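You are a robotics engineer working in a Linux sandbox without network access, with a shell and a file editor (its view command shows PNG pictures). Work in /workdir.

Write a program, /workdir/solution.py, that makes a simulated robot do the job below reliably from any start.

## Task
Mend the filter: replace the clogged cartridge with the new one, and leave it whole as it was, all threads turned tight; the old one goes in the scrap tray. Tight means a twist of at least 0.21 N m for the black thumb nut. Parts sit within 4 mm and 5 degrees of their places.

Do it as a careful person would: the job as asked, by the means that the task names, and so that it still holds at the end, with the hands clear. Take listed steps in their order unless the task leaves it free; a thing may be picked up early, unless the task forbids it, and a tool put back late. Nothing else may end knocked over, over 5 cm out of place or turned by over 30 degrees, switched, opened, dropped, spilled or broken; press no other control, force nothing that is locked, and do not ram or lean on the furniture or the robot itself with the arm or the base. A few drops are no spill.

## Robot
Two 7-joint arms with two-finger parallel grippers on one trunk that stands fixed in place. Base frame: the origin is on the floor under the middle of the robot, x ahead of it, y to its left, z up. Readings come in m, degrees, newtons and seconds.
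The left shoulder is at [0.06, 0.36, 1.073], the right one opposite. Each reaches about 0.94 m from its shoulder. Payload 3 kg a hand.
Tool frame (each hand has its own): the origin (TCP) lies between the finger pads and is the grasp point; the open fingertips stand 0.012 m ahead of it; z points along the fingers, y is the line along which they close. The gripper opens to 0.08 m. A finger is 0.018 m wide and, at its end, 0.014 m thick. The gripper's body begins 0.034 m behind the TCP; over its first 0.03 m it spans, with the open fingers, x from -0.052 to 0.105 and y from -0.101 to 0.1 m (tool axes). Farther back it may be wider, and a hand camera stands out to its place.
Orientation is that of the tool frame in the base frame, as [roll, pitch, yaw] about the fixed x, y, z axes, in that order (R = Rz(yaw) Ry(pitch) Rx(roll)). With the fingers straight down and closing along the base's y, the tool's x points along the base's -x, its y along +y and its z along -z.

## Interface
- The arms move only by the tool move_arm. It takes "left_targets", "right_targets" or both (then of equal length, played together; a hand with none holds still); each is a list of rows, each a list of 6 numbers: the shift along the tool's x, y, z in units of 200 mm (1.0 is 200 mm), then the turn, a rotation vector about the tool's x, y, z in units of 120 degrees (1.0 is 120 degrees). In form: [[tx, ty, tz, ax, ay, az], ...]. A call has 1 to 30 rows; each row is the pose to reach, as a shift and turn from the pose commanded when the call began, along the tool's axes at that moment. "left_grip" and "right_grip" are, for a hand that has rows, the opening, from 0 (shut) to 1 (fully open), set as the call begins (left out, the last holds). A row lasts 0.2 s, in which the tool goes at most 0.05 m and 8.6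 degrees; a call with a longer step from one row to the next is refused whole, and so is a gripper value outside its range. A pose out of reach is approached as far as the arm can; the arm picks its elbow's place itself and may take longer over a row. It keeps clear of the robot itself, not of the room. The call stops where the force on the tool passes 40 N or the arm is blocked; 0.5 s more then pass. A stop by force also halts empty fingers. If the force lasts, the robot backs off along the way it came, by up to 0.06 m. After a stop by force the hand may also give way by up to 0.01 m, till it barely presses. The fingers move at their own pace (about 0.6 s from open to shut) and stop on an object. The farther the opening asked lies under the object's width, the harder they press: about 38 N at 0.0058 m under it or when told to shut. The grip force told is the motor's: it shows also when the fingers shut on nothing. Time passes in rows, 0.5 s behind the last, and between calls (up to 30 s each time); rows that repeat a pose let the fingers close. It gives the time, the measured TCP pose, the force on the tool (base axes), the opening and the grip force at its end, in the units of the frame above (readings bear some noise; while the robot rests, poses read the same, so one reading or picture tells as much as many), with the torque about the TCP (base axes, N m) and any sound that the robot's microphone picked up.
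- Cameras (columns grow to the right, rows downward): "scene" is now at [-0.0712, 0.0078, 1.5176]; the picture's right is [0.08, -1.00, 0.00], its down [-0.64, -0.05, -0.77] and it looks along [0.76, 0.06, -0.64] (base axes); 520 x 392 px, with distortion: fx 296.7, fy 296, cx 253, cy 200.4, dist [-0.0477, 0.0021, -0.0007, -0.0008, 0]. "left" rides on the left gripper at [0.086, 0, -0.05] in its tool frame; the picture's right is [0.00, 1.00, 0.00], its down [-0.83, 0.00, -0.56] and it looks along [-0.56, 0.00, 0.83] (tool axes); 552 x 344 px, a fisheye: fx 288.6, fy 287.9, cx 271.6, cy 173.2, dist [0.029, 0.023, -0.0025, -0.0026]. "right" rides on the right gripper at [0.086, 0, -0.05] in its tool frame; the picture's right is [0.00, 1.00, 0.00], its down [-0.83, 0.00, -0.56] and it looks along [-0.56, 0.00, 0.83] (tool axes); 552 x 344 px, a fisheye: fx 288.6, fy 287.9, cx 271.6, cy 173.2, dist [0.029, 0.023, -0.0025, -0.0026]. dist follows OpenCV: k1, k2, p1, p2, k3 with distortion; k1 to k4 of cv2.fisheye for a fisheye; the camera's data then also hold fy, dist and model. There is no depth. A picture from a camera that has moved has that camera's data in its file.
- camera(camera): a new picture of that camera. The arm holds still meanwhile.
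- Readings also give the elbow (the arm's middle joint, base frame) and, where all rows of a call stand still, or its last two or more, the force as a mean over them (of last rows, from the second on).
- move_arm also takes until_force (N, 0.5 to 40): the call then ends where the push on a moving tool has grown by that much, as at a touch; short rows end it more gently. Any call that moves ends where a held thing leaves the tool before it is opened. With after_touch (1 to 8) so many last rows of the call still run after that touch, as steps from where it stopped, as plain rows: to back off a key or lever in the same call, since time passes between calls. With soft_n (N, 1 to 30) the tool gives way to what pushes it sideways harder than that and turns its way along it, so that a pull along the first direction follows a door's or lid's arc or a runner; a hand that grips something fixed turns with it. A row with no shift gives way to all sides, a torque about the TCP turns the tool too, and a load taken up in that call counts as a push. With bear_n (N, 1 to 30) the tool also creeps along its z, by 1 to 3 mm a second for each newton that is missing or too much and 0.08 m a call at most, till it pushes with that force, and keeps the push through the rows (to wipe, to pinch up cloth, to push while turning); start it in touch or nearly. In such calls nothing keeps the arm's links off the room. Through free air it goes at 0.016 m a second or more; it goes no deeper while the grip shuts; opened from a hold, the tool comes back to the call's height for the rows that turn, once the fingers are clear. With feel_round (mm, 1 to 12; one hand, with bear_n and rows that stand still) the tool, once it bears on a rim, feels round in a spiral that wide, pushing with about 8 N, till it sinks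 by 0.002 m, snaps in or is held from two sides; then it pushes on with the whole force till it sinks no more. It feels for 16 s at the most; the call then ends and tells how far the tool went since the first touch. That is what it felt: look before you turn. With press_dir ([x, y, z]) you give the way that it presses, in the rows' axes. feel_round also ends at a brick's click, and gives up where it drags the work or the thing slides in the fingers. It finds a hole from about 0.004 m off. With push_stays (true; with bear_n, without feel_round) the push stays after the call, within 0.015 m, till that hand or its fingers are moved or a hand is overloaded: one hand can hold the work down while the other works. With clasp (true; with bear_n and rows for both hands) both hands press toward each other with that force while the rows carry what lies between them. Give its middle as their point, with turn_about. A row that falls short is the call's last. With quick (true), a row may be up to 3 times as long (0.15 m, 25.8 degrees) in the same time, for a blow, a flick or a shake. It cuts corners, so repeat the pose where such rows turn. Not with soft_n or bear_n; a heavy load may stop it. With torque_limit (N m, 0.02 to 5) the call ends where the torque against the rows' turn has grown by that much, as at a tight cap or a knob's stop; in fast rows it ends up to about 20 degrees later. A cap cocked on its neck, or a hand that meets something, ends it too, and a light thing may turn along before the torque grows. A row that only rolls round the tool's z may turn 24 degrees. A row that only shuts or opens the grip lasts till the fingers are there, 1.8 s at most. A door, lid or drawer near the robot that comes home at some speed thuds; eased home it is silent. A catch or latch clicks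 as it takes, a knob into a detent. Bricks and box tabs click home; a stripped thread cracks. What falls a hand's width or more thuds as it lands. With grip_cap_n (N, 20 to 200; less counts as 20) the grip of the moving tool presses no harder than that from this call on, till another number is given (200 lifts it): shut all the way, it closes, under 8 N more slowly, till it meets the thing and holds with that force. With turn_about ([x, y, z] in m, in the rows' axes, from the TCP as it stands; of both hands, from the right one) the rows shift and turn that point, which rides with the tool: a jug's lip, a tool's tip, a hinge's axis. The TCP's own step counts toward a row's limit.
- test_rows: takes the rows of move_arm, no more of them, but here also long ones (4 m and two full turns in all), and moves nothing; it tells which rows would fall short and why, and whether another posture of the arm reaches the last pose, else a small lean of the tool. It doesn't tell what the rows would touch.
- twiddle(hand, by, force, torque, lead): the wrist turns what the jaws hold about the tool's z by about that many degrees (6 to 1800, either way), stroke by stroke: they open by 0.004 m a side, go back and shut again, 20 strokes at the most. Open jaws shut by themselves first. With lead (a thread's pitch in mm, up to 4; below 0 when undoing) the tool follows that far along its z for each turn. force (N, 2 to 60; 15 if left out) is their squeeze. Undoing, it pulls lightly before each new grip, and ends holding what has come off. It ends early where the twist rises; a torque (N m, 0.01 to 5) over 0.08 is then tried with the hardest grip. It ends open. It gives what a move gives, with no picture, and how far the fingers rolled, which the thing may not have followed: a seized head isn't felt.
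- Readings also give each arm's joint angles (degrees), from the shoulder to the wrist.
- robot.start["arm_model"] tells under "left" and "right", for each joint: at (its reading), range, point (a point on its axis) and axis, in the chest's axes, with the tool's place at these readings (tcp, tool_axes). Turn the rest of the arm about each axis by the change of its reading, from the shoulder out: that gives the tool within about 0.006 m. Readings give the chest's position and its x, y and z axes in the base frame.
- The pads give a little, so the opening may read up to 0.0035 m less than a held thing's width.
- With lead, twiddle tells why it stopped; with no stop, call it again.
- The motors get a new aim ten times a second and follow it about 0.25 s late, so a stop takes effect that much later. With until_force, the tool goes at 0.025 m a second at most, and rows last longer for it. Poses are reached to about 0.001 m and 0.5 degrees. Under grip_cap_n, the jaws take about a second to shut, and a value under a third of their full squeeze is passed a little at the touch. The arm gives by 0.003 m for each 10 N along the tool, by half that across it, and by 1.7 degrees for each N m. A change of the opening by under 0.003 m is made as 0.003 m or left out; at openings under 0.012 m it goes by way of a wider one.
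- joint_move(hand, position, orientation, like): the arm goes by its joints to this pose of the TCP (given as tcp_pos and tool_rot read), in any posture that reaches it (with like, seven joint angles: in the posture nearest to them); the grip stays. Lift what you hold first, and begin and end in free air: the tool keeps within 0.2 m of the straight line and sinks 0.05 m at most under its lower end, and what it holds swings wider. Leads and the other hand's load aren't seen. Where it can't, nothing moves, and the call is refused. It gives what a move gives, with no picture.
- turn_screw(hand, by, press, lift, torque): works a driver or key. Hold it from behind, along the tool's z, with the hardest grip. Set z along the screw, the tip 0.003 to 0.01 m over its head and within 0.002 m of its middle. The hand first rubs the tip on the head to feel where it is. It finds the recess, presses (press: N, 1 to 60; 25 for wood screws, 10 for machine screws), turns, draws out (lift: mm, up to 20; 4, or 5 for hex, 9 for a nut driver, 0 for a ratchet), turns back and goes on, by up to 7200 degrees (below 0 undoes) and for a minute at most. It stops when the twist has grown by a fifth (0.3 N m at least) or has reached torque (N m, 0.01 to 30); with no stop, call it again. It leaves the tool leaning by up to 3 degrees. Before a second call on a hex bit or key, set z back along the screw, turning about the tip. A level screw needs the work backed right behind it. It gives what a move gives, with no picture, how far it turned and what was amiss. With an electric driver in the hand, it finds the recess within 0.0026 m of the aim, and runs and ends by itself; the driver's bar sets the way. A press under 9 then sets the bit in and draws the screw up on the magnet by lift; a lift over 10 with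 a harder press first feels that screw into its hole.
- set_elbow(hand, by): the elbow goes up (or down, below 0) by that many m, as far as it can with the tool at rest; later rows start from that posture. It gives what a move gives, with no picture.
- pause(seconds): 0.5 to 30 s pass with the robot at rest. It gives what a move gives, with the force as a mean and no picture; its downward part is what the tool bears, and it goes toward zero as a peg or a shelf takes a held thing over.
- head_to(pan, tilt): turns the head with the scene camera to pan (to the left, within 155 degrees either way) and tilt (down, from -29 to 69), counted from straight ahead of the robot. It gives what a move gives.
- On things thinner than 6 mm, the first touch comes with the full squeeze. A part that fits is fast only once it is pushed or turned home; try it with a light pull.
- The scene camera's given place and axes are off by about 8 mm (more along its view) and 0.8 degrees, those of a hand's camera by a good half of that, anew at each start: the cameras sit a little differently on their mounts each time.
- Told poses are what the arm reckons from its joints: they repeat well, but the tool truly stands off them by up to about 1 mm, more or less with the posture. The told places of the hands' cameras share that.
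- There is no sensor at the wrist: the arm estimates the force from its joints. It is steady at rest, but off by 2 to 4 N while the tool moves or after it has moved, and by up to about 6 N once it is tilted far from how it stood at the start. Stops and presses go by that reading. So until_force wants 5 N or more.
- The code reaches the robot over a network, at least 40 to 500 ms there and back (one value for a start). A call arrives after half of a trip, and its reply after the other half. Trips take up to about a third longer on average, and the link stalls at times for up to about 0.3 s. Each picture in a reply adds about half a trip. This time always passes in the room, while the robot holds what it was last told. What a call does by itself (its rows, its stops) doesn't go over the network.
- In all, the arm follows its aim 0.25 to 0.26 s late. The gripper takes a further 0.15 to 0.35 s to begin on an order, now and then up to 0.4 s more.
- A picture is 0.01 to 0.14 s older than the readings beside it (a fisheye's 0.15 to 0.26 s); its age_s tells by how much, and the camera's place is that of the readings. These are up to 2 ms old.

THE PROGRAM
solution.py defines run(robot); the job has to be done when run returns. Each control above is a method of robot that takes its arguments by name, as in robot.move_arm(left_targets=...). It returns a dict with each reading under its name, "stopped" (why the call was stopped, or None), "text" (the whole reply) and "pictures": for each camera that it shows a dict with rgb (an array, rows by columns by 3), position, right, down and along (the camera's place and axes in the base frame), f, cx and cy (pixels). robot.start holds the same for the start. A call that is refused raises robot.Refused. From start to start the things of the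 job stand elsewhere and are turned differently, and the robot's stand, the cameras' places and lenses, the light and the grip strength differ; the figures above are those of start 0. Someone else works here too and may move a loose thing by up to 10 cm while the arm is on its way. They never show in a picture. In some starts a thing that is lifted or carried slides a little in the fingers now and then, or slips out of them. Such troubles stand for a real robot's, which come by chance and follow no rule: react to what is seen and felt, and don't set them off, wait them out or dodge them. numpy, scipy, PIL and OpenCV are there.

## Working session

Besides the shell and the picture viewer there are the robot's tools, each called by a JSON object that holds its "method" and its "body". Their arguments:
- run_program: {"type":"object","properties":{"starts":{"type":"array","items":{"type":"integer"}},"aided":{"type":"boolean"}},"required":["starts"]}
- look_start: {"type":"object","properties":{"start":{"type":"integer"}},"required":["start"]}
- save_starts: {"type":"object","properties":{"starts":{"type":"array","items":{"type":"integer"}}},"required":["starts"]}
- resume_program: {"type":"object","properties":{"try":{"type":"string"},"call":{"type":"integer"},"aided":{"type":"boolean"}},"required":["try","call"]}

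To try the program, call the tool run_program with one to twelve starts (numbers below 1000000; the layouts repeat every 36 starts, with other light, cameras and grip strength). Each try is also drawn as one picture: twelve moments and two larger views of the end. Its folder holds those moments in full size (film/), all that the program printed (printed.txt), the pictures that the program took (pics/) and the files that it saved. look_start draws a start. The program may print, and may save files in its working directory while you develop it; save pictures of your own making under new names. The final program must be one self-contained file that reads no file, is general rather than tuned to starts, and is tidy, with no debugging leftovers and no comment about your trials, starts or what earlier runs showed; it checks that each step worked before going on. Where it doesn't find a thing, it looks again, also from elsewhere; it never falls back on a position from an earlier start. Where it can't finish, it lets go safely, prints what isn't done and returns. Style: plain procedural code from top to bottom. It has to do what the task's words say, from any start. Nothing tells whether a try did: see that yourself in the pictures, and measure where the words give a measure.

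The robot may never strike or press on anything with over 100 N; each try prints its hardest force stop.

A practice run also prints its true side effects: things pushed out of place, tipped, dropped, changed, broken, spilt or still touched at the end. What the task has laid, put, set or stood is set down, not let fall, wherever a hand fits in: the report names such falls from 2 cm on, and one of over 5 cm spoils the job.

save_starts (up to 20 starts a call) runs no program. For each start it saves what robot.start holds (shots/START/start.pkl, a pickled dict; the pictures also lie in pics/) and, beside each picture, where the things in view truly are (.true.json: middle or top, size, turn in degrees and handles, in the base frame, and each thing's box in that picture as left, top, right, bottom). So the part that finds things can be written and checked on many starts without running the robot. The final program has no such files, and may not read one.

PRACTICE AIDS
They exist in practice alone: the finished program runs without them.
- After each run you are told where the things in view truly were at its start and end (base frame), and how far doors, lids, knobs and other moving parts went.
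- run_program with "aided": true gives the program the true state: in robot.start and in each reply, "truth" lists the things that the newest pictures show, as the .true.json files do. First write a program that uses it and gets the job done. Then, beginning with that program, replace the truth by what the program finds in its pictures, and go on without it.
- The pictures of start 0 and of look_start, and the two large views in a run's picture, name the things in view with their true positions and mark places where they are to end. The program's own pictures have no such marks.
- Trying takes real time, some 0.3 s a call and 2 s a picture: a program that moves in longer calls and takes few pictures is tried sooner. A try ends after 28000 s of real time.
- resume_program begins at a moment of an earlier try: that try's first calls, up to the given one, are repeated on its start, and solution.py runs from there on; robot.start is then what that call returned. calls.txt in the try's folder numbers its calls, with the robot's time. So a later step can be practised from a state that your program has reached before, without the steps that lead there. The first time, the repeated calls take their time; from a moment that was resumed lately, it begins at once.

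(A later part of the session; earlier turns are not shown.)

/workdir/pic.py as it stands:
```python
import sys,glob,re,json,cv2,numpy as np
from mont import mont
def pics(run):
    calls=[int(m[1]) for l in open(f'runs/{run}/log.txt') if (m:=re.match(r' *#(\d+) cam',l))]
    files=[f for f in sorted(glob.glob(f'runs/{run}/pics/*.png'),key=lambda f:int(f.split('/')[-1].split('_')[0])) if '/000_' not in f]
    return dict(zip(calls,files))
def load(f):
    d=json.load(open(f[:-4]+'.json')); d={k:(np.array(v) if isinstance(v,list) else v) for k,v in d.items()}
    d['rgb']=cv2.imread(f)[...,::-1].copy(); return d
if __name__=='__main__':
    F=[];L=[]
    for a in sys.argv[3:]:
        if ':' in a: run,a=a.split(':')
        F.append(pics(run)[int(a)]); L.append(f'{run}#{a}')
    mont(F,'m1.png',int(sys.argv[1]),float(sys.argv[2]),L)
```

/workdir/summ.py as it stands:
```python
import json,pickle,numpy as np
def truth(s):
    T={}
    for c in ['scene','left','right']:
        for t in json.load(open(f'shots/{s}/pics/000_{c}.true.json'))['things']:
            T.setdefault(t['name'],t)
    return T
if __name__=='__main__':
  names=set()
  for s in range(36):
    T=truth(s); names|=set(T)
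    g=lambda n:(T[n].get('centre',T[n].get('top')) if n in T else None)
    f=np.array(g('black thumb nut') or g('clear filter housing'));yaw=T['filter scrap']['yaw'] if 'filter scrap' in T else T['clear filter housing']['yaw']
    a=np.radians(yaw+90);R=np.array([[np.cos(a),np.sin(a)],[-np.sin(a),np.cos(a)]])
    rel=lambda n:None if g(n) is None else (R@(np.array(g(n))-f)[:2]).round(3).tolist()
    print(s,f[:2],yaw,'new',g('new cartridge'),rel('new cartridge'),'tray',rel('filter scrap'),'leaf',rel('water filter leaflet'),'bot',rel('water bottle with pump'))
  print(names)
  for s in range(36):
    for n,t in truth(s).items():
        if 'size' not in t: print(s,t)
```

```bash
cd /workdir && sed -n 380,740p dev/main.py
```

```text
    return angles[1] < 25


def hand_points(hand, point, angles, opening):
    fingers = [[x, side * (opening / 2 + y), z] for side in (-1, 1) for x in (-0.009, 0.009)
               for y, z in ((0, 0.012), (0.014, 0.012), (0, -0.01), (0.02, -0.012), (0.032, -0.034))]
    shape = np.vstack([fingers, WRIST, *(BOXES[:-1] if upright(angles) else BOXES)])
    return point + shape * [1, SIDE[hand], 1] @ attitude(angles).T


def part_points(name, top):
    rim = top + THINGS[name]["radius"] * np.vstack([AROUND[::6], np.zeros(3), 0.5 * AROUND[::12]])
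    return np.vstack([rim, rim - THINGS[name]["height"] * UP])


def opening_for(name):
    return min(0.08, 2 * THINGS[name]["radius"] + 0.022)


def grasp_point(name, top, angles):
    return top - THINGS[name]["sunk"] * UP - THINGS[name]["short"] * direction(angles[0])


def bearing(hand, point):
    x, y = (point - state["shoulder"][hand])[:2]
    return np.degrees(np.arctan2(y, x))


def leaning(hand, point, turn=OUTWARD, lean=LEAN):
    """A leaning stance at a point, turned outward from the shoulder's line so that the wrist stays bent."""
    return np.array([bearing(hand, point) - SIDE[hand] * turn, lean, 0])


def nearer_hand(point):
    return min(SIDE, key=lambda hand: apart(point, state["shoulder"][hand]))


def approach(hand, name, top, from_above=False):
    """The stance in which the hand best holds a part at this place, its clearance, and its points."""
    skip = {name} | ({"rod", *state["stack"]} if apart(top, place("base")) < 0.01 else set())
    skip |= {"tray"} if apart(top, place("tray")) < 0.04 else set()
    if from_above:
        turns = np.arange(-52, 37, 3)
        tilt = 12 if apart(top, state["shoulder"][hand]) > 0.76 else 0
        stances = [np.append(heading, tilt * direction(bearing(hand, top) - heading)[:2] * [1, -1])
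                   for heading in SIDE[hand] * (3 * turns - 110)]
    else:
        turns = np.arange(-12, 43, 6)
        stances = [leaning(hand, top, OUTWARD + turn, THINGS[name]["lean"]) for turn in turns]
    hands = [hand_points(hand, grasp_point(name, top, angles), angles, opening_for(name)) for angles in stances]
    gaps = np.array([clearance(points, skip) for points in hands])
    best = np.argmax(np.minimum(gaps, 0.025) - 4e-6 * turns**2)
    return stances[best], gaps[best], hands[best]


def parking_place(hand, name, from_above, refused):
    """A free place near the filter, away from the edges and from where the hands are still to go."""
    thing, base = THINGS[name], place("base")
    errands = [(side, "new cartridge", level(base, TABLE + 0.076)) for side in SIDE]
    errands.append(("left", "clogged cartridge", place("tray") + 0.03 * UP))
    if "new cartridge" not in (name, *state["stack"]):
        errands.append((state["hand"]["new cartridge"], "new cartridge", place("new cartridge")))
    reserved = np.vstack([approach(*errand)[2] for errand in errands])
    spots = grid(base, TABLE + thing["height"], 0.45, 0.015).reshape(-1, 3)
    reach = apart(spots, state["shoulder"][hand])
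    free = (inland(spots) > thing["radius"] + 0.022) & (room(spots) > thing["radius"] + 0.02)
    free &= (reach > 0.5) & (reach < (0.74 if from_above else 0.82))
    free &= (spots - base) @ direction(state["facing"]) < 0.08
    for top in refused:
        free &= apart(spots, top) > 0.05
    spots = spots[free]
    crossing = np.maximum(0, 0.04 + thing["side"] * (spots - base) @ direction(state["facing"] + 90))
    costs = apart(spots, base) + 3 * np.maximum(0, 0.075 - inland(spots)) + 2 * crossing
    chosen, least = None, np.inf
    for cost, top in zip(np.sort(costs), spots[np.argsort(costs)]):
        room_left = clearance(part_points(name, top), {name}) - 0.005
        gap = min(room_left, post_gap(reserved, top, thing["radius"]))
        if room_left > 0.005 and cost + 15 * max(0, 0.022 - gap) < least:
            room_left = min(approach(hand, name, top, mode)[1] for mode in {False, from_above})
            cost += 15 * max(0, 0.022 - min(gap, room_left))
            if room_left > 0.005 and cost < least:
                chosen, least = top, cost
    if chosen is None:
        raise Stuck(f"there is no free place for the {name}")
    return chosen


# ---------------------------------------------------------------- moving

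def act(control, **arguments):
    """Calls a control of the robot, keeps its readings and notices when the carried part is gone."""
    reading = state["reading"] = getattr(state["robot"], control)(**arguments)
    if state["held"]:
        hand, name, _ = state["held"]
        if reading[hand + "_finger_gap"] < 2 * THINGS[name]["radius"] - 0.006 or "left the" in str(reading["stopped"]):
            raise Slipped
    return reading["stopped"]


def look(hand):
    """A picture from the hand's camera. The black pads of empty fingers are left out of it."""
    act("pause", seconds=0.5)
    view = developed(state["robot"].camera(camera=hand)["pictures"][hand], hand)
    if not state["held"]:
        pad = PAD + [0, state["reading"][hand + "_finger_gap"] / 2, 0]
        for side in (-1, 1):
            view = blanked(view, tcp(hand) + pad * [1, side, 1] @ tool_axes(hand).T)
    return view


def tcp(hand):
    return np.array(state["reading"][hand + "_tcp_pos"])


def tool_axes(hand):
    return Rotation.from_euler("xyz", state["reading"][hand + "_tool_rot"], degrees=True).as_matrix()


def stance(hand):
    """The hand's heading, lean and roll. Upright, the heading counts on past a half turn, as the wrist does."""
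    angles = Rotation.from_matrix(tool_axes(hand) @ FLIP).as_euler("ZYX", degrees=True) - [180, 0, 0]
    about = SIDE[hand] * (-150 - state["reading"][hand + "_joint angles"][6]) if upright(angles) else 0
    return angles + [360 * round((about - angles[0]) / 360), 0, 0]


def move(hand, goal, angles=None, step=0.045, **options):
    """Moves the tool in a straight line, easing in and out. Tells why it was stopped, if it was."""
    start, axes, first = tcp(hand), tool_axes(hand), stance(hand)
    turn = np.zeros(3) if angles is None else angles - first
    count = 1 + int(1.5 * max(np.linalg.norm(goal - start) / step, np.linalg.norm(turn) / 8))
    if count > 28:
        return (move(hand, (start + goal) / 2, first + turn / 2, step, **options)
                or move(hand, goal, first + turn, step, **options))
    rows = []
    for time in np.arange(1, count + 1) / count:
        share = time * time * (3 - 2 * time)
        spin = Rotation.from_matrix(axes.T @ attitude(first + share * turn)).as_rotvec(degrees=True)
        rows.append([*((goal - start) @ axes * share / 0.2).tolist(), *(spin / 120).tolist()])
    return act("move_arm", **{hand + "_targets": rows}, **options)


def settle(hand, goal, angles):
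    """Corrects the tool's pose unless it is close already or bears on something. Tells whether it is near."""
    for _ in range(2):
        close = np.linalg.norm(tcp(hand) - goal) < 0.0006 and np.abs(stance(hand) - angles).max() < 0.45
        if not close and np.linalg.norm(state["reading"][hand + "_contact_force"]) < 8:
            move(hand, goal, angles, 0.02)
    return np.linalg.norm(tcp(hand) - goal) < 0.004 and np.abs(stance(hand) - angles).max() < 2


def set_jaws(hand, opening):
    act("move_arm", **{hand + "_targets": [[0.0] * 6], hand + "_grip": opening / 0.08})


def rise(hand, z, step=0.03):
    if tcp(hand)[2] < z - 0.002:
        move(hand, level(tcp(hand), z), None, step)


def held_top():
    hand, _, offset = state["held"]
    return tcp(hand) + tool_axes(hand) @ offset


def route_gaps(hand, route):
    """The clearances of the hand and its load along a list of (point, angles). A load off the table counts as near."""
    gaps = []
    carried = state["held"] if state["held"] and state["held"][0] == hand else None
    for (start, first), (goal, last) in zip(route, route[1:]):
        count = 2 + int(max(np.linalg.norm(goal - start) / 0.012, np.linalg.norm(last - first) / 6))
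        for share in np.linspace(0, 1, count):
            point, angles = start + share * (goal - start), first + share * (last - first)
            points = hand_points(hand, point, angles, state["reading"][hand + "_finger_gap"])
            if carried:
                points = np.vstack([points, part_points(carried[1], point + attitude(angles) @ carried[2])])
                gaps.append(min(clearance(points, {carried[1]}), max(0.012, inland(point) - 0.02)))
            else:
                gaps.append(clearance(points))
    return np.array(gaps)


def go(hand, goal, angles):
    """Goes straight to a point, or else over the low things and round the tall ones. Tells whether it got there."""
    start, end = (tcp(hand), stance(hand)), (goal, angles)
    low = max(start[0][2], goal[2])
    routes = [[start, end]]
    if route_gaps(hand, routes[0]).min() < 0.025:
        for z in np.arange(low, max(low, TABLE + 0.28) + 0.001, 0.03):
            over = [(level(point, z), pose) for point, pose in (start, end)]
            for back in (0, 0.05, 0.11):
                detour = [(point - back * direction(state["facing"]), pose) for point, pose in over if back]
                routes.append([start, over[0], *detour, over[1], end])
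    route = min(routes, key=lambda route: np.sum(0.01 + np.exp(-route_gaps(hand, route) / 0.005)))
    gaps = route_gaps(hand, route)
    if gaps.min() < min(0, gaps[0] - 0.003):
        return False
    for point, pose in route[1:]:
        if np.linalg.norm(point - tcp(hand)) > 0.002 or np.abs(pose - stance(hand)).max() > 1:
            if move(hand, point, pose) and move(hand, point, pose, until_force=12):
                return False
    return np.linalg.norm(goal - tcp(hand)) < 0.01


def home(hand, from_above):
    """The hand's point and stance at rest, before the table."""
    point = level(state["shoulder"][hand], TABLE + 0.26) + [0.42 if from_above else 0.46, -0.08 * SIDE[hand], 0]
    return point, np.array([-180 * SIDE[hand], 0, 0] if from_above else [-36 * SIDE[hand], LEAN, 0])


def take_posture(hand, from_above):
    point, angles = home(hand, from_above)
    joints = UPRIGHT_JOINTS if from_above else LEANING_JOINTS
    if np.abs(np.subtract(state["reading"][hand + "_joint angles"], joints)).max() > 4:
        orientation = Rotation.from_matrix(attitude(angles)).as_euler("xyz", degrees=True)
        act("joint_move", hand=hand, position=point.tolist(), orientation=orientation.tolist(), like=joints)


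def rest(hand, from_above=False):
    """Brings the hand home and the arm into its standard posture, from which it drifts as it works."""
    if not go(hand, *home(hand, upright(stance(hand)))):
        raise Stuck(f"the {hand} hand has no way back")
    take_posture(hand, from_above)


def travel(hand, goal, angles):
    """Goes to a point in free air, with the other hand out of the way. Tells whether it got there."""
    other = OTHER[hand]
    if apart(tcp(other), home(other, False)[0]) > 0.05:
        rest(other, upright(stance(other)))
    if upright(angles) != upright(stance(hand)):
        rest(hand, upright(angles))
    return go(hand, goal, angles)


# ---------------------------------------------------------------- finding things

def search(name, span=0.45):
    """Looks for a loose thing from several places along the table's front. Tells whether it was found."""
    along, ahead = direction(state["facing"] + 90), direction(state["facing"])
    for shift, height in ((0, 0.22), (0.12, 0.26), (-0.12, 0.26), (0.3, 0.26), (-0.3, 0.26)):
        side = np.clip(state["place"][name] @ along + shift, place("base") @ along - 0.36, state["end"])
        point = level(side * along + (state["front"] - 0.01) * ahead, TABLE + height)
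        hand = nearer_hand(point)
        if state["held"] and state["held"][0] == hand or not travel(hand, point, leaning(hand, point)):
            continue
        found = spot(look(hand), name, span)
        if found is not None:
            state["place"][name] = found
            return True
    return False


def find(name, hand, span):
    """Updates a thing's place by a look from where the hand is, or else by a search. Notes other parts that moved."""
    view = look(hand)
    for other in state["place"].keys() - {name, "base", "tray", *state["stack"]}:
        vacated = tinted(sample(view, place(other) + 0.01 * AROUND[None]), "wood").all()
        seen = spot(view, other, 0.12) if vacated else None
        if seen is not None:
            state["place"][other] = seen
    seen = spot(view, name, span)
    if seen is not None:
        state["place"][name] = seen
    elif not search(name):
        raise Stuck(f"the {name} is not to be seen standing on the table")


def calibrate(hand):
    """Works out how the hand's camera sits from several views of the filter, and gives those views."""
    views, sightings = [], []
    for back, height, turn in ((0.09, 0.24, 32), (0.03, 0.21, 60), (0, 0.25, 32), (0.03, 0.21, 10)):
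        angles = leaning(hand, place("base"), turn)
        if not travel(hand, level(place("base") - back * direction(angles[0]), TABLE + height), angles):
            continue
        view = look(hand)
        views.append(view)
        base = fit(view, "base", place("base"), 0.008) if sightings else spot(view, "base", 0.15)
        lid = None if base is None else fit(view, "housing", level(base, place("housing")[2]))
        if lid is not None:
            sightings += [(view, (top - view["eye"]) @ view["axes"], top[2]) for top in (base, lid)]
            state["place"]["base"] = base

    def misses(values):
        errors = [values[:6] / [3, 3, 6, 6, 6, 6]]
        for view, ray, z in sightings:
            camera = mounted(view, values[:6] / 1000)
            ray = camera["axes"] @ ray
            point = camera["eye"] + ray * (z - camera["eye"][2]) / ray[2]
            errors.append((1000 * (point - place("base"))[:2] - values[6:]) / 0.3)
        return np.concatenate(errors)

    values = least_squares(misses, np.zeros(8), loss="soft_l1", f_scale=2).x
    if len(sightings) < 6 or np.abs(misses(values)).max() > 8:
        return []
    state["mount"][hand] = values[:6] / 1000
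    state["place"]["base"] = place("base") + np.append(values[6:], 0) / 1000
    return views


def spot_filter(views):
    """Where a blue lid stands over a bright foot in the views taken together, or None."""
    feet, lids = (grid((0.7, 0), TABLE + z, 0.6, CELL) for z in (THINGS["base"]["height"], 0.134))
    score = 0
    for view in views:
        blue = tinted(sample(view, lids), "blue")
        lid = ring(blue, 0.016, 0.026, CELL) * (1 - ring(blue, 0.036, 0.046, CELL))
        score = score + likeness(view, "base", feet, CELL) * cv2.dilate(lid, np.ones((5, 5)))
    base, value = peak(score, feet)
    return base if value > 0.6 else None


def survey():
    """Draws both hands back, then finds the filter, the table, the tray and the new cartridge."""
    views = [developed(state["robot"].start["pictures"][camera], camera) for camera in ("scene", "left", "right")]
    for hand in SIDE:
        point, angles = home(hand, True)
        move(hand, tcp(hand) - max(0, tcp(hand)[0] - point[0]) * direction(0))
        move(hand, point, angles)
        views.append(look(hand))
    base = spot_filter(views)
    for turn in (35, -25):
        if base is None:
            for hand in SIDE:
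                point, angles = home(hand, True)
                move(hand, point + 0.08 * UP, angles + [SIDE[hand] * turn, 0, 0])
                views.append(look(hand))
                move(hand, point, angles)
            base = spot_filter(views)
    if base is None:
        raise Stuck("the filter is not to be seen")
    state["place"] = dict.fromkeys(["base", "tray", *state["stack"]], base)
    views = views[1:]
    chart(views)
    for hand in sorted(SIDE, key=lambda hand: hand == nearer_hand(base)):
        views += calibrate(hand) or (search("base") and calibrate(hand)) or []
        if not state["mount"][hand].any():
            raise Stuck(f"the {hand} hand's camera does not make out the filter")
    views = [mounted(view, state["mount"][view["camera"]]) for view in views]
    chart(views)
    for name in ("tray", "new cartridge"):
        state["place"][name] = place("base")
        sightings = [top for top in (spot(view, name, 0.55) for view in views[2:]) if top is not None]
        if len(sightings) > 1:
            state["place"][name] = min(sightings, key=lambda top: apart(sightings, top).sum())
        elif not search(name, 0.6):
            raise Stuck(f"the {name} is not to be seen")
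    chart(views)


# ---------------------------------------------------------------- handling parts

def let_go(hand, name):
    """Opens the fingers and lifts them clear of the part, and of the rod if it is near."""
    state["held"] = None
    set_jaws(hand, opening_for(name))
    rise(hand, max(tcp(hand)[2] + 0.045, ROD_TIP + 0.03 if apart(tcp(hand), place("base")) < 0.06 else 0))


def way_to(name, wanted_gap):
    """The hand, stance and clearance to take a part with: its own hand, leaning, unless that has too little room."""
    top, own = place(name), state["hand"][name]
```

```bash
cd /workdir && sed -n 740,1050p dev/main.py; cat dev/logger.py; cat mk.sh; cat ed.py
```

```text
    top, own = place(name), state["hand"][name]
    if name in state["stack"]:
        return own, *approach(own, name, top)[:2]
    hands = [hand for hand in (own, OTHER[own]) if apart(top, state["shoulder"][hand]) < 0.84] or [nearer_hand(top)]
    ways = [(hand, *approach(hand, name, top, from_above)[:2]) for from_above in (False, True) for hand in hands]
    return max(ways, key=lambda way: min(way[2], wanted_gap))


def take(name, wanted_gap):
    """Grips a part where it stands. Tells whether it holds it."""
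    on_rod = name in state["stack"]
    top = place(name)
    hand, angles, gap = way_to(name, wanted_gap)
    rest(hand, upright(angles))
    set_jaws(hand, opening_for(name))
    hover = level(grasp_point(name, top, angles), (ROD_TIP if on_rod else top[2]) + 0.035)
    if gap > 0:
        travel(hand, hover, angles)
    find("base" if on_rod else name, hand, 0.03)
    if gap <= 0 or apart(place(name), top) > 0.01 or not travel(hand, hover, angles):
        return False
    top = place(name)
    goal = grasp_point(name, top, angles)
    move(hand, level(goal, hover[2]), angles)
    if not move(hand, goal, angles, until_force=14) and settle(hand, goal, angles):
        offset = (top - tcp(hand)) @ tool_axes(hand)
        set_jaws(hand, 0)
        if abs(state["reading"][hand + "_finger_gap"] - 2 * THINGS[name]["radius"]) < 0.004:
            state["held"] = hand, name, offset
            return True
    let_go(hand, name)
    return False


def lift():
    """Lifts the held part off the table, or off the rod."""
    hand, name, _ = state["held"]
    floor = ROD_TIP if name in state["stack"] else TABLE
    rise(hand, tcp(hand)[2] + floor + 0.015 + THINGS[name]["height"] - held_top()[2], 0.012)
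    if held_top()[2] - THINGS[name]["height"] < floor + 0.004:
        raise Stuck(f"the {name} does not come free")
    if name in state["stack"]:
        state["stack"].remove(name)


def set_down(top):
    """Stands the held part at a place. Tells whether it came to rest there and was let go."""
    hand, name, offset = state["held"]
    angles = approach(hand, name, top, upright(stance(hand)))[0]
    goal = top - attitude(angles) @ offset
    if not travel(hand, goal + 0.03 * UP, angles):
        return False
    for _ in range(3):
        if not move(hand, goal - 0.0005 * UP, angles, until_force=9) or tcp(hand)[2] < goal[2] + 0.001:
            break
    if tcp(hand)[2] > goal[2] + 0.009:
        rise(hand, goal[2] + 0.05)
        return False
    state["place"][name] = level(held_top(), top[2])
    let_go(hand, name)
    return True


def park():
    hand, name, _ = state["held"]
    refused = []
    for _ in range(4):
        refused.append(parking_place(hand, name, upright(stance(hand)), refused))
        if set_down(refused[-1]):
            return True
    raise Stuck(f"the {name} cannot be set down")


def discard():
    """Stands the held cartridge in the tray, and looks whether it is in there."""
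    hand, name, _ = state["held"]
    for _ in range(3):
        angles = approach(hand, name, place("tray") + 0.03 * UP)[0]
        travel(hand, level(place("tray") - 0.085 * direction(angles[0]), TABLE + 0.14), angles)
        tray = spot(look(hand), "tray", 0.15)
        if tray is not None:
            state["place"]["tray"] = tray
        if tray is not None and set_down(level(tray, TABLE + 0.004 + THINGS[name]["height"])):
            return in_tray(name, hand)
    park()
    search("tray")
    return False


def in_tray(name, hand):
    angles = stance(hand)
    travel(hand, level(place(name) - 0.06 * direction(angles[0]), TABLE + 0.18), angles)
    find("tray", hand, 0.15)
    find(name, hand, 0.15)
    return apart(place(name), place("tray")) < 0.035


def aim_at_rod(angles):
    """Brings the held part's bore just over the rod, going by one picture that shows both."""
    hand, name, _ = state["held"]
    thing = THINGS[name]
    z = ROD_TIP + 0.012 + thing["height"]
    for back in np.array([0, 0.03, 0.06]) + (0.095 if name == "housing" else 0.045):
        top = level(place("base") - back * direction(angles[0]), z)
        if not travel(hand, top - attitude(angles) @ state["held"][2], angles):
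            continue
        view = look(hand)
        top = fit(view, name, held_top(), 0.005)
        if top is not None:
            state["held"] = hand, name, (top - tcp(hand)) @ tool_axes(hand)
        view = blanked(view, held_top() + (thing["radius"] + 0.001) * AROUND)
        base = fit(view, "base", place("base"))
        if base is None:
            base = spot(view, "base", 0.15)
        if base is not None:
            moved, state["place"]["base"] = apart(base, place("base")), base
            if moved < 0.01:
                goal = level(base, z) - attitude(angles) @ state["held"][2]
                move(hand, goal, angles, 0.02)
                move(hand, goal - 0.007 * UP, angles)
                return settle(hand, goal - 0.007 * UP, angles)
    return False


def thread_on():
    """Lowers the held part over the rod, feeling for it where it catches. Tells whether it sits at its place."""
    hand, name, _ = state["held"]
    thing = THINGS[name]
    seat = (THREAD_START if name == "thumb nut" else TABLE + thing["seat"]) + thing["height"]
    angles = approach(hand, name, level(place("base"), seat))[0]
    if aim_at_rod(angles):
        goal = level(place("base"), seat - 0.0015) - attitude(angles) @ state["held"][2]
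        for attempt in range(6):
            move(hand, goal, angles, until_force=7 if attempt == 0 else 10)
            if held_top()[2] < seat + 0.002 + 0.0006 * attempt:
                released = held_top()
                state["stack"].append(name)
                let_go(hand, name)
                find("base", hand, 0.03)
                if apart(place("base"), released) < 0.005:
                    return True
                state["stack"].remove(name)
                state["place"][name] = level(released, TABLE + thing["height"])
                return False
            if attempt % 2 == 1:
                act("move_arm", **{hand + "_targets": [[0.0] * 6] * 3}, bear_n=7, feel_round=4,
                    press_dir=(-UP @ tool_axes(hand)).tolist())
                goal = level(tcp(hand), goal[2])
        rise(hand, tcp(hand)[2] + ROD_TIP + 0.015 + thing["height"] - held_top()[2], 0.012)
    park()
    search("base")
    return False


def recover():
    """Frees the hand after a slip and finds out where the part has gone."""
    hand, name, _ = state["held"]
    top = held_top()
    print(f"The {name} slipped out of the fingers.")
    let_go(hand, name)
    over_rod = apart(top, place("base")) < 0.008
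    if name in state["stack"]:
        state["stack"].remove(name)
    state["place"][name] = level(top, TABLE + THINGS[name]["height"])
    if (over_rod and top[2] - THINGS[name]["height"] < ROD_TIP - 0.004) or not search(name):
        if not over_rod:
            raise Stuck(f"the {name} is not to be seen standing on the table")
        state["stack"].append(name)


def carry(name, deliver):
    """Takes a part and delivers it, beginning anew when it has been moved, has slipped or does not go in."""
    wanted_gap = 0.015
    for _ in range(8):
        loose = name not in state["stack"]
        try:
            if take(name, wanted_gap):
                hand = state["held"][0]
                if deliver is thread_on and not loose:
                    let_go(hand, name)
                    return
                lift()
                if upright(stance(hand)) and deliver is not park:
                    park()
                    wanted_gap = 0.004
                elif deliver():
                    return
        except Slipped:
            recover()
    raise Stuck(f"the {name} could not be brought to its place")


# ---------------------------------------------------------------- the thumb nut

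def reach_nut(hand, top):
    """Brings the upright, open hand round the nut. Two views from opposite sides give the rod's axis."""
    for _ in range(5):
        rest(hand, True)
        set_jaws(hand, opening_for("thumb nut"))
        seen = []
        for heading in (-200, -20):
            there = travel(hand, level(place("base"), ROD_TIP + 0.045), np.array([SIDE[hand] * heading, 0, 0]))
            seen.append(spot(look(hand), "base", 0.03) if there else None)
        if seen[0] is None or seen[1] is None:
            search("base")
            continue
        state["place"]["base"] = np.mean(seen, axis=0)
        if apart(*seen) < 0.006:
            goal, angles = level(place("base"), top - 0.003), np.array([SIDE[hand] * -90, 0, 0])
            move(hand, level(goal, tcp(hand)[2]), angles)
            if not move(hand, goal, angles, until_force=12) and settle(hand, goal, angles):
                base = fit(look(hand), "base", place("base"), 0.004)
                if base is not None and apart(base, goal) < 0.003:
                    return
            rise(hand, ROD_TIP + 0.045)
    raise Stuck("the hand does not get round the thumb nut")


def unscrew(hand):
    name = "thumb nut"
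    reach_nut(hand, place(name)[2])
    for _ in range(8):
        stopped = act("twiddle", hand=hand, by=-900, force=25, torque=0.7, lead=-PITCH)
        if "come off" in str(stopped):
            break
    else:
        raise Stuck("the thumb nut does not come off")
    set_jaws(hand, 0)
    state["held"] = hand, name, 0.003 * UP @ tool_axes(hand)
    try:
        lift()
        park()
    except Slipped:
        recover()
        if name in state["stack"]:
            unscrew(hand)


def twist(hand, degrees, squeeze, torque):
    """Turns the nut down. Tells whether it was the torque that ended the turn."""
    return "torque" in str(act("twiddle", hand=hand, by=degrees, force=squeeze, torque=torque, lead=PITCH))


def tighten(hand):
    """Screws the nut down and then tight. Tells whether that worked and took the turns that the thread has."""
    name = "thumb nut"
    lowest = place(name)[2] - 0.004
    reach_nut(hand, THREAD_START + THINGS[name]["height"])
    turns, tight = 0, False
    for _ in range(8):
        rise(hand, lowest)
        snug = twist(hand, 720, 20, SNUG)
        turns += state["reading"]["fingers rolled"] / 360
        tight = snug and sum(twist(hand, 40, 60, torque) for torque in TIGHT) > 0
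        if tight:
            break
    let_go(hand, name)
    return tight and THREAD_START - turns * PITCH / 1000 < TABLE + THINGS[name]["seat"] + 0.002


def give_up():
    """Stands a part that is still held on the table, if that can be done."""
    try:
        if state["held"]:
            park()
    except (Stuck, Slipped, state["robot"].Refused):
        if state["held"]:
            hand, name, _ = state["held"]
            state["held"] = None
            move(hand, level(tcp(hand), TABLE + 0.015), until_force=8)
            let_go(hand, name)


def run(robot):
    state.clear()
    state.update(robot=robot, reading=robot.start, held=None,
                 mount={camera: np.zeros(6) for camera in ("scene", "left", "right")},
                 shoulder={hand: np.add(robot.start["arm_model"][hand]["point"][0], robot.start["chest position"])
                           for hand in SIDE},
                 stack=["clogged cartridge", "carbon block", "sealing disc", "housing", "thumb nut"])
    try:
        survey()
        turner = nearer_hand(place("base"))
        state["hand"] = {"thumb nut": turner, "housing": "right", "new cartridge": "right",
                         "sealing disc": "left", "carbon block": "left", "clogged cartridge": "left"}
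        unscrew(turner)
        carry("housing", park)
        carry("sealing disc", park)
        carry("carbon block", park)
        carry("clogged cartridge", discard)
        carry("new cartridge", thread_on)
        carry("carbon block", thread_on)
        carry("sealing disc", thread_on)
        for attempt in range(2):
            if attempt:
                unscrew(turner)
                carry("housing", park)
            carry("housing", thread_on)
            carry("thumb nut", thread_on)
            if tighten(turner):
                break
        else:
            raise Stuck("the thumb nut does not turn down tight on the housing")
        print("The filter is mended.")
    except (Stuck, robot.Refused) as reason:
        print(f"The filter is not mended: {reason}. On the rod: {', '.join(state['stack']) or 'nothing'}.")
        give_up()
    for hand in SIDE:
        go(hand, *home(hand, upright(stance(hand))))


# ================================================================ development logger (not part of the final program)
import time as _time, traceback as _tb
_run = run
_L = {"f": None, "depth": 0, "n": 0, "truth": {}}
_NAMES = {"base": "water filter base", "tray": "scrap tray", "housing": "clear filter housing", "thumb nut": "black thumb nut",
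          "carbon block": "black carbon block", "sealing disc": "blue sealing disc"}


def _log(*a):
    _L["f"].write(" " * _L["depth"] + " ".join(str(x) for x in a) + "\n"); _L["f"].flush()


def _fmt(v):
        return "view" if "rgb" in v else "{..}"
    if isinstance(v, np.ndarray):
        return "[" + " ".join("%.4f" % x for x in v.ravel()[:6]) + "]"
    if isinstance(v, (tuple, list)):
        return "(" + ",".join(_fmt(x) for x in v[:4]) + ")"
    if isinstance(v, float):
        return "%.3f" % v
    return getattr(v, "__name__", str(v))


def _true(name):
    for k, t in _L["truth"].items():
        if k == _NAMES.get(name, name) or k.endswith(name.split()[-1]) and name not in ("new cartridge", "clogged cartridge"):
            return np.array(t.get("centre", t.get("top")))


SLIP_P = 0
_rng = np.random.default_rng()


def _emulate(robot, k):
    """Development only: lets go of the carried part in mid-move, to exercise the recovery."""
    if not state["held"]:
        _L["plan"] = None
        return None
    hand, name, _ = state["held"]
    if _L.get("plan") is None:
        _L["plan"] = _rng.uniform(0.03, 0.26) if _rng.random() < SLIP_P and _L.get("slips", 0) < 6 else 99
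    if hand + "_targets" not in k or len(k) > 1:
        return None
    rows = np.vstack([np.zeros(6), k[hand + "_targets"]])
    path = np.cumsum(0.2 * np.linalg.norm(np.diff(rows[:, :3], axis=0), axis=1))
    if path[-1] < _L["plan"]:
        _L["plan"] -= path[-1]
        return None
    i = max(0, int(np.argmax(path >= _L["plan"])) - 1)
    if i:
        robot.move_arm(**{hand + "_targets": rows[1:i + 1].tolist()})
    rest_rows = (rows[i + 1:i + 5] - rows[i]) * [1, 1, 1, 0, 0, 0]
    r = robot.move_arm(**{hand + "_targets": rest_rows.tolist(), hand + "_grip": opening_for(name) / 0.08})
    robot.pause(seconds=2)
    found = None
    for cam in ("scene", hand):
        t = robot.camera(camera=cam).get("truth") or []
        for x in t["things"] if isinstance(t, dict) else t:
            if x["name"] == _NAMES.get(name, name):
                found = x
    _L["slips"] = _L.get("slips", 0) + 1
    _log("#%d cam scene" % _L["n"]); _log("#%d cam %s" % (_L["n"] + 1000, hand))
    _log("EMU", name, "from", "rod" if name in state["stack"] or apart(tcp(hand), place("base")) < 0.02 else "table", "tcp", np.round(1000 * (np.array(r[hand + "_tcp_pos"]) - level(place("base"), TABLE))).astype(int).tolist(),
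         "->", found and (np.round(1000 * (np.array(found["centre"]) - level(place("base"), TABLE))).astype(int).tolist(), "tilt", found.get("tilt")))
    return dict(r, stopped="the held thing left the tool")


class _Robot:
    def __init__(self, robot):
        self._r, self.start, self.Refused = robot, robot.start, robot.Refused

    def __getattr__(self, name):
        def call(**k):
            _L["n"] += 1
            short = {a: (len(v) if a.endswith("targets") else _fmt(v)) for a, v in k.items()}
            try:
                r = (SLIP_P and name == "move_arm" and _emulate(self._r, k)) or getattr(self._r, name)(**k)
            except Exception as e:
                _log("#%d REFUSED" % _L["n"], name, short, e)
                raise
            if r.get("truth"):
                t = r["truth"]
                t = t["things"] if isinstance(t, dict) else t
                _L["truth"] = {x["name"]: x for x in t}
                for x in t:
                    p = np.array(x.get("centre", x.get("top"))); old = _L.setdefault("last", {}).get(x["name"])
                    held = state.get("held") and _true(state["held"][1]) is not None and np.allclose(_true(state["held"][1]), p)
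                    if old is not None and not held and (np.linalg.norm(p - old) > 0.004 or x.get("tilt", 0) > 4):
                        _log("TRUTH", x["name"], _fmt(old), "->", _fmt(p), "tilt", x.get("tilt"))
                    _L["last"][x["name"]] = None if held else p
            hand = k.get("hand") or ("left" if "left_targets" in k else "right" if "right_targets" in k else None)
            if name == "camera":
                _log("#%d cam" % _L["n"], k["camera"], "t=%.0f" % r.get("time", 0))
            elif hand:
                keep, state["reading"] = state["reading"], r
                a = stance(hand); state["reading"] = keep
                opts = " ".join("%s=%s" % (x, y) for x, y in short.items() if x != "hand").replace(hand + "_targets=", "rows=").replace(hand + "_", "")
                _log("#%d" % _L["n"], name.replace("move_arm", "mv"), hand[0].upper(), opts, "t=%.0f" % r["time"], _fmt(np.array(r[hand + "_tcp_pos"])),
                     "h%.1f l%.1f" % tuple(a[:2]), "gap%.1f" % (1000 * r[hand + "_finger_gap"]), "Tz%.2f" % r[hand + "_ft_torque"][2] if a[1] < 5 else "", "F", np.round(r[hand + "_contact_force"]).astype(int).tolist(),
                     "J", np.round(r[hand + "_joint angles"]).astype(int).tolist(), ("STOP:" + str(r["stopped"])[:110]) if r["stopped"] else "",
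                     *[ln[:200] for ln in r["text"].split("\n") if any(w in ln.lower() for w in ("sound", "thud", "crack", "felt", "rolled", "short", "click"))])
            return r
        return call


def _wrap(name):
    f = globals()[name]

    def g(*a, **k):
        quiet = name in ("spot", "fit", "parking_place")
        if name == "fit" and _L.get("in_spot"):
            return f(*a, **k)
        if not quiet:
            _log(">", name, *[_fmt(x) for x in a])
        _L["depth"] += 1
        _L["in_spot"] = name == "spot"
        t0 = _time.process_time()
        try:
            r = f(*a, **k)
        except Exception as e:
            _L["depth"] -= 1
            _log("!", name, repr(e))
            raise
        _L["in_spot"] = False
        _L["depth"] -= 1
        if quiet:
            top = r
            true = _true(a[1]) if name != "parking_place" else None
            err = "" if top is None or true is None else "err(%.1f %.1f)" % tuple(1000 * (top - true)[:2])
            _log("=", name, a[1], _fmt(top), err)
        elif name in ("calibrate", "chart"):
            _log("<", name, {h: np.round(1000 * m, 1).tolist() for h, m in state["mount"].items() if m.any()}, _fmt(state["place"]["base"]),
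                 state["facing"], "%.3f %.3f" % (state["front"], state["end"]))
        elif r is not None:
            _log("<", name, _fmt(r))
        return r
    g.__name__ = name
    globals()[name] = g


for _n in ("spot fit parking_place chart search calibrate survey take lift set_down park discard in_tray aim_at_rod thread_on recover carry "
           "reach_nut unscrew withstands tighten give_up regrip stand_up free_base").split():
    if _n in globals():
        _wrap(_n)


POST = False


def _post():
    hand = state["away"]
    move(hand, level(tcp(hand), 0.999))
    set_jaws(hand, 0)
    for sign, n in ((1, 7),):
        for k in range(n):
            act("move_arm", **{hand + "_targets": [[0, 0, 0, 0, 0, sign * 1.0 / 120]] * 3})
            act("pause", seconds=0.5)
            tq = state["reading"][hand + "_ft_torque"]
            state["robot"].camera(camera=hand)
            _log("POST", sign, k, tq, "h%.1f" % stance(hand)[0], [(n, t["yaw"]) for n, t in _L["truth"].items() if "nut" in n or "base" in n])
    let_go(hand, "thumb nut")


def run(robot):
    _L["f"] = open("log.txt", "w")
    if SLIP_P:
        globals()["tighten"] = lambda hand: True
    try:
        _run(_Robot(robot))
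        if POST and robot.start.get("truth") and "thumb nut" in state["stack"] and "new cartridge" in state["stack"]:
            _post()
    except Exception:
        _log(_tb.format_exc())
        print(_tb.format_exc()[-600:])
    _log("END t=%.0f" % state["reading"]["time"])
#!/bin/bash
cd /workdir; cat dev/main.py dev/logger.py > solution.py; python3 -c "import ast;ast.parse(open('solution.py').read())" && python3 -m pyflakes dev/main.py 2>/dev/null; wc -l dev/main.py
import re
class Ed:
    def __init__(s,f='dev/main.py'): s.f=f; s.s=open(f).read()
    def rep(s,a,b,n=1):
        assert a in s.s,a
        s.s=s.s.replace(a,b) if n==0 else s.s.replace(a,b,n)
    def func(s,name,new):
        m=re.search(r'^def '+name+r'\(.*?(?=^\n\n(?:def |# ---)|\Z)',s.s,re.S|re.M); assert m,name
        s.s=s.s[:m.start()]+(new.strip('\n')+'\n' if new else '')+s.s[m.end()+(0 if new else 2):]
    def save(s): open(s.f,'w').write(s.s)
```

```bash
cd /workdir && ls; ls -d tries/* 2>/dev/null | wc -l; for d in $(ls -d */0[01][0-9]_start* 2>/dev/null); do if grep -qi "slipped" $d/printed.txt 2>/dev/null; then echo $d $(grep -i "slipped\|mended" $d/printed.txt | tr '\n' ' '); fi; done | head -40; cat dev/lying.py; cat lg.py | head -40
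```

```text
anom.py
dev
ed.py
flt.sh
lg.py
m1.png
m2.png
mk.sh
mont.py
pic.py
pics
runs
shots
solution.py
start0
summ.py
t.py
0
runs/010_start21 The carbon block slipped out of the fingers. The filter is not mended: the carbon block cannot be set down. On the rod: clogged cartridge.
runs/012_start55 The housing slipped out of the fingers. The filter is not mended: the thumb nut does not turn down tight on the housing. On the rod: new cartridge, carbon block, sealing disc, housing, thumb nut.
runs/014_start90 The housing slipped out of the fingers. The filter is mended.
runs/018_start114 The clogged cartridge slipped out of the fingers. The filter is mended.
runs/019_start140 The new cartridge slipped out of the fingers. The filter is not mended: the new cartridge is not to be seen standing on the table. On the rod: nothing.
import sys; sys.path.insert(0,'dev')
from replay import *
import time
def after_slip(run):
    """state at the last slip of a run, and the pictures taken after it"""
    V,F,T=survey_views(run); chart(V[1:])
    fs=[f for f in sorted(glob.glob(f'runs/{run}/pics/*.png'),key=lambda f:int(f.split('/')[-1].split('_')[0])) if '/000_' not in f]
    L=open(f'runs/{run}/log.txt').read().split('\n'); last=max(i for i,l in enumerate(L) if '> recover' in l); k=0; name='thumb nut'
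    for l in L[:last]:
        if re.match(r' *#\d+ cam',l): k+=1
        if m:=re.match(r' *> carry (.*) (\w+)$',l): name=m[1]
        if m:=re.search(r'> set_down \[(\S+) (\S+) (\S+)\]',l):
            state['place'][name]=np.array(m.groups(),float)
            if name in state['stack']: state['stack'].remove(name)
        if '< thread_on True' in l: state['stack'].append(name)
        if m:=re.search(r' t=\d+ \[(\S+) (\S+) (\S+)\]',l): x=np.array(m.groups(),float)
    if name in state['stack']: state['stack'].remove(name)
    state['place'][name]=level(x,TABLE+THINGS[name]['height'])
    return name,[developed(load(f),f[:-4].split('_')[-1]) for f in fs[k:]]
def overlay(v,name,top,heading,half=60):
    t=THINGS[name]; im=v['image'].clip(0,255).astype(np.uint8)[...,::-1].copy(); im=cv2.resize(im,None,fx=2,fy=2)
    for k,a in enumerate((0.002,.002-t['height'])):
        pts=top+a*direction(heading)+t['radius']*(AROUND[:,:1]*UP+AROUND[:,1:2]*direction(heading+90))
        cv2.polylines(im,[(2*project(v,pts)+.5).round().astype(np.int32)],True,(0,255,255*k),1)
    c=2*project(v,top-t['height']/2*direction(heading)); return cv2.getRectSubPix(im,(200,200),tuple(map(float,c)))
if __name__=='__main__':
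    ims=[];Ls=[]
    for run in sys.argv[1:]:
        name,views=after_slip(run); s=''
        for v in views[:5]:
            t0=time.time(); sc,top,h=spot_lying(v,name); seated=level(place('base'),TABLE+THINGS[name]['seat']+THINGS[name]['height']); o=fit(v,name,seated); st=spot(v,name,.25)
            s+=f" | {sc:.2f}"+('' if top is None else f" {(top-(THINGS[name]['height']/2-.002)*direction(h))[:2]} {h}")+('' if o is None else ' ROD%d'%(1000*apart(o,seated)))+('' if st is None else f' STAND{st[:2]}')
            if sc>.2: ims.append(overlay(v,name,top,h)); Ls.append(f'{run[9:]} {sc:.2f}')
        print(run[9:],name[:5],s,'%.1fs'%(time.time()-t0))
    mont(ims,'m1.png',6,labels=Ls)
import sys,re
# usage: lg.py run [mode] [from] [to] ; mode s = steps only (with times), f = full
f=sys.argv[1]; mode=sys.argv[2] if len(sys.argv)>2 else 's'
lo=int(sys.argv[3]) if len(sys.argv)>3 else 0; hi=int(sys.argv[4]) if len(sys.argv)>4 else 1e9
n=0;t=0
for l in open(f'runs/{f}/log.txt'):
    l=l.rstrip(); m=re.match(r' *#(\d+)',l)
    if m:
        n=int(m[1]); k=re.search(r' t=(\d+)',l)
        if k and ' cam ' not in l: t=int(k[1])
    if not lo<=n<=hi: continue
    l=re.sub(r'stopped in row (\d+) \(\w+ hand\): ',r'r\1 ',l).replace('the force on the tool changed by as much as was asked','force').replace('; the commanded pose is now the m','').replace('clogged cartridge','old').replace('new cartridge','new').replace('carbon ','').replace('sealing ','').replace('thumb ','').replace('until_force','uf').replace(', ',',')
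    l=re.sub(r'; the comm.*','',l)
    if mode=='f':
        if ' cam ' in l: print(re.sub(r' t=\d+','',l),end=' '); continue
        print(l[:230])
    elif mode=='n':
        if ' cam ' in l: print(re.sub(r' t=\d+','',l),end=' '); continue
        print(re.sub(r' J \[.*?\]','',l)[:200])
    elif not m and not re.match(r' *(= |> rest|< |> lift)',l): print(l[:150],f'#{n} t{t}')
    elif mode=='v' and not m and re.match(r' *(= |< )',l): print(l[:150])
    elif m and ('STOP' in l and mode=='v' or 'REFUSED' in l): print(re.sub(r' J \[.*?\]','',l)[:200])
```

```bash
cd /workdir && ls runs | sed 's/_start.*//' | sort | uniq -c | tr '\n' ' '; echo; python3 lg.py 019_start140 n 138 175 | cut -c1-170; cat runs/019_start140/printed.txt | tail -20; ls runs/019_start140; cat dev/replay.py
```

```text
      1 003       1 004       1 005       1 006       3 007      12 008       4 009       8 010       1 011       8 012       1 013      12 014       1 015       1 016       1 017      12 018      12 019      12 020      36 f0      36 f1 
  #138 mv R rows=14 t=486 [0.7141 -0.1473 0.9354] h-8.5 l56.7 gap63.5  F [1,-1,0]
  #140 cam right   = spot new [0.7146 -0.1467 0.9020]
  #141 mv R rows=1 t=488 [0.7143 -0.1468 0.9366] h-9.4 l57.2 gap63.5  F [2,-1,-1]
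  #142 mv R rows=2 uf=14 t=491 [0.7146 -0.1466 0.8912] h-8.9 l57.2 gap63.5  F [2,-1,2]
  #143 mv R rows=1 grip=0.000 t=493 [0.7146 -0.1467 0.8912] h-8.7 l56.8 gap40.7  F [2,0,2]
 < take True
 > lift
  #144 mv R rows=2 t=494 [0.7146 -0.1466 0.9062] h-8.7 l56.8 gap40.7  F [2,0,-1]
 > thread_on
  > aim_at_rod [4.9719 57.0000 0.0000]
   #145 mv R rows=9 t=497 [0.6909 -0.0393 0.9877] h-0.9 l56.9 gap0.0  F [2,-1,0] STOP:r5 the held thing left the tooleasured one
  ! aim_at_rod Slipped()
 ! thread_on Slipped()
 > recover
  #146 mv R rows=1 grip=0.787 t=499 [0.6909 -0.0392 0.9878] h-1.0 l57.0 gap62.8  F [2,-1,0]
  #147 mv R rows=3 t=500 [0.6908 -0.0389 1.0327] h-1.0 l56.9 gap62.8  F [1,0,-2]
  > search new
   #148 mv R rows=5 t=502 [0.5590 -0.0399 1.0700] h6.1 l57.0 gap62.8  F [2,1,0]
   #150 cam right    = spot new [0.6930 0.3153 0.9020]
  < search True
 > take new 0.015
  #151 joint_move L position=(0.480,0.440,1.110) orientation=(180.000,0.000,180.000) like=(-8,-23,-2,136) t=508 [0.4793 0.4394 1.1100] h180.1 l0.1 gap63.5 Tz-0.04 F [-1,0
  #152 mv L rows=1 grip=0.787 t=509 [0.4793 0.4397 1.1101] h180.0 l0.1 gap63.5 Tz-0.04 F [-1,0,0]
  #153 mv R rows=14 t=512 [0.5189 -0.4399 1.1089] h-36.6 l57.0 gap62.8  F [2,2,1]
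  #154 mv L rows=13 t=516 [0.6932 0.3144 0.9374] h112.8 l-0.2 gap63.5 Tz-0.10 F [1,2,-1]
  #156 cam left   = spot new None
  > search new
   #157 mv L rows=13 t=521 [0.4788 0.4389 1.1091] h180.2 l-0.2 gap63.5 Tz-0.26 F [2,1,-1]
   #158 joint_move L position=(0.520,0.440,1.110) orientation=(180.000,-57.000,36.000) like=(-9,-29,-1,154) t=524 [0.5199 0.4398 1.1099] h35.7 l57.1 gap63.5  F [1,-2,-1]
   #159 mv L rows=5 t=526 [0.5582 0.3152 1.0703] h22.7 l56.9 gap63.5  F [1,0,1]
   #161 cam left    = spot new None
   #162 mv L rows=2 t=530 [0.5589 0.3578 1.1101] h26.1 l57.0 gap63.5  F [0,-2,-1]
   #164 cam left    = spot new None
   #165 mv L rows=6 t=535 [0.5580 0.1954 1.1096] h8.7 l57.0 gap63.5  F [1,2,-1]
   #167 cam left    = spot new None
   #168 mv L rows=6 t=539 [0.5580 0.3577 1.1102] h26.8 l57.1 gap63.5  F [0,-1,0]
   #170 cam left    = spot new None
   #171 mv L rows=12 t=545 [0.5595 0.0151 1.1097] h-7.4 l56.8 gap63.5  F [2,0,0]
   #173 cam left    = spot new None
  < search False
 ! take Stuck('the new is not to be seen standing on the table')
! carry Stuck('the new is not to be seen standing on the table')
> give_up
#174 mv L rows=15 t=552 [0.5209 0.4404 1.1098] h36.0 l56.9 gap63.5  F [0,0,0]
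END t=552
The new cartridge slipped out of the fingers.
The filter is not mended: the new cartridge is not to be seen standing on the table. On the rod: nothing.
calls.txt
film
film.png
log.txt
pics
printed.txt
solution.py
import sys; sys.path.insert(0,'dev'); sys.path.insert(0,'.')
from main import *
from pic import *
from summ import truth
import pickle
np.set_printoptions(precision=3,suppress=True,linewidth=200)
def survey_views(run):
    """state as after the survey of that run; returns views (start left/right/scene first)"""
    s=int(run.split('start')[1]); T=truth(s%36); T.setdefault('scrap tray',{'centre':T['filter scrap']['top']}); F=np.array(T['clear filter housing']['centre'])
    st=pickle.load(open(f'shots/{s%36}/start.pkl','rb'))
    state.clear(); state.update(reading=st,held=None,away=None,mount={c:np.zeros(6) for c in ('left','right','scene')},shoulder={h:np.array(st['arm_model'][h]['point'][0])+st['chest position'] for h in SIDE},stack=["clogged cartridge", "carbon block", "sealing disc", "housing", "thumb nut"])
    P=pics(run); cams=[]
    for l in open(f'runs/{run}/log.txt'):
        if m:=re.match(r" *< calibrate (\{.*\})",l): state['mount'].update({k:np.array(v)/1000 for k,v in eval(m[1]).items()})
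        if m:=re.match(r' *#(\d+) cam (\w+)',l): cams.append((int(m[1]),m[2]))
        if l.startswith('> unscrew'): break
    V=[developed(load(f'runs/{run}/pics/000_{c}.png'),c) for c in ('scene','left','right')]+[developed(load(P[c]),h) for c,h in cams]
    state['place']=dict.fromkeys(['base',*state['stack']],level(F,.8675))
    for n,tn in (('tray','scrap tray'),('new cartridge','new cartridge')): state['place'][n]=level(T[tn]['centre'],TABLE+THINGS[n]['height'])
    return V,F,T
def draw(view,F,pts=()):
    G=grid(F,.85,.6,.003); i=np.nan_to_num(sample(view,G)).clip(0,255).astype(np.uint8)[...,::-1].copy(); i[room(G)<=0]//=3; i[room(G+[0,0,.1])<=0,1]=0; i[abs(inland(G))<.0015]=(0,255,0)
    px=lambda p:(int((p[1]-G[0,0,1])/.003),int((p[0]-G[0,0,0])/.003))
    for n in state['place']: cv2.circle(i,px(place(n)),int(THINGS[n]['radius']/.003),(255,255,0),1)
    a=44 if abs(state['facing'])>20 else 0
    cv2.circle(i,px(F+.12*direction(a)-.47*direction(a+90)),45,(0,255,255),1)
    for p in pts: cv2.circle(i,px(p),0,(255,0,255),1)
    return i[::-1,::-1][70:290,70:].copy()
if __name__=='__main__':
    ims=[]
    for run in sys.argv[1:]:
        V,F,T=survey_views(run); chart(V[1:]); ims.append(draw(V[4],F))
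    mont(ims,'m1.png',4,labels=sys.argv[1:])
```

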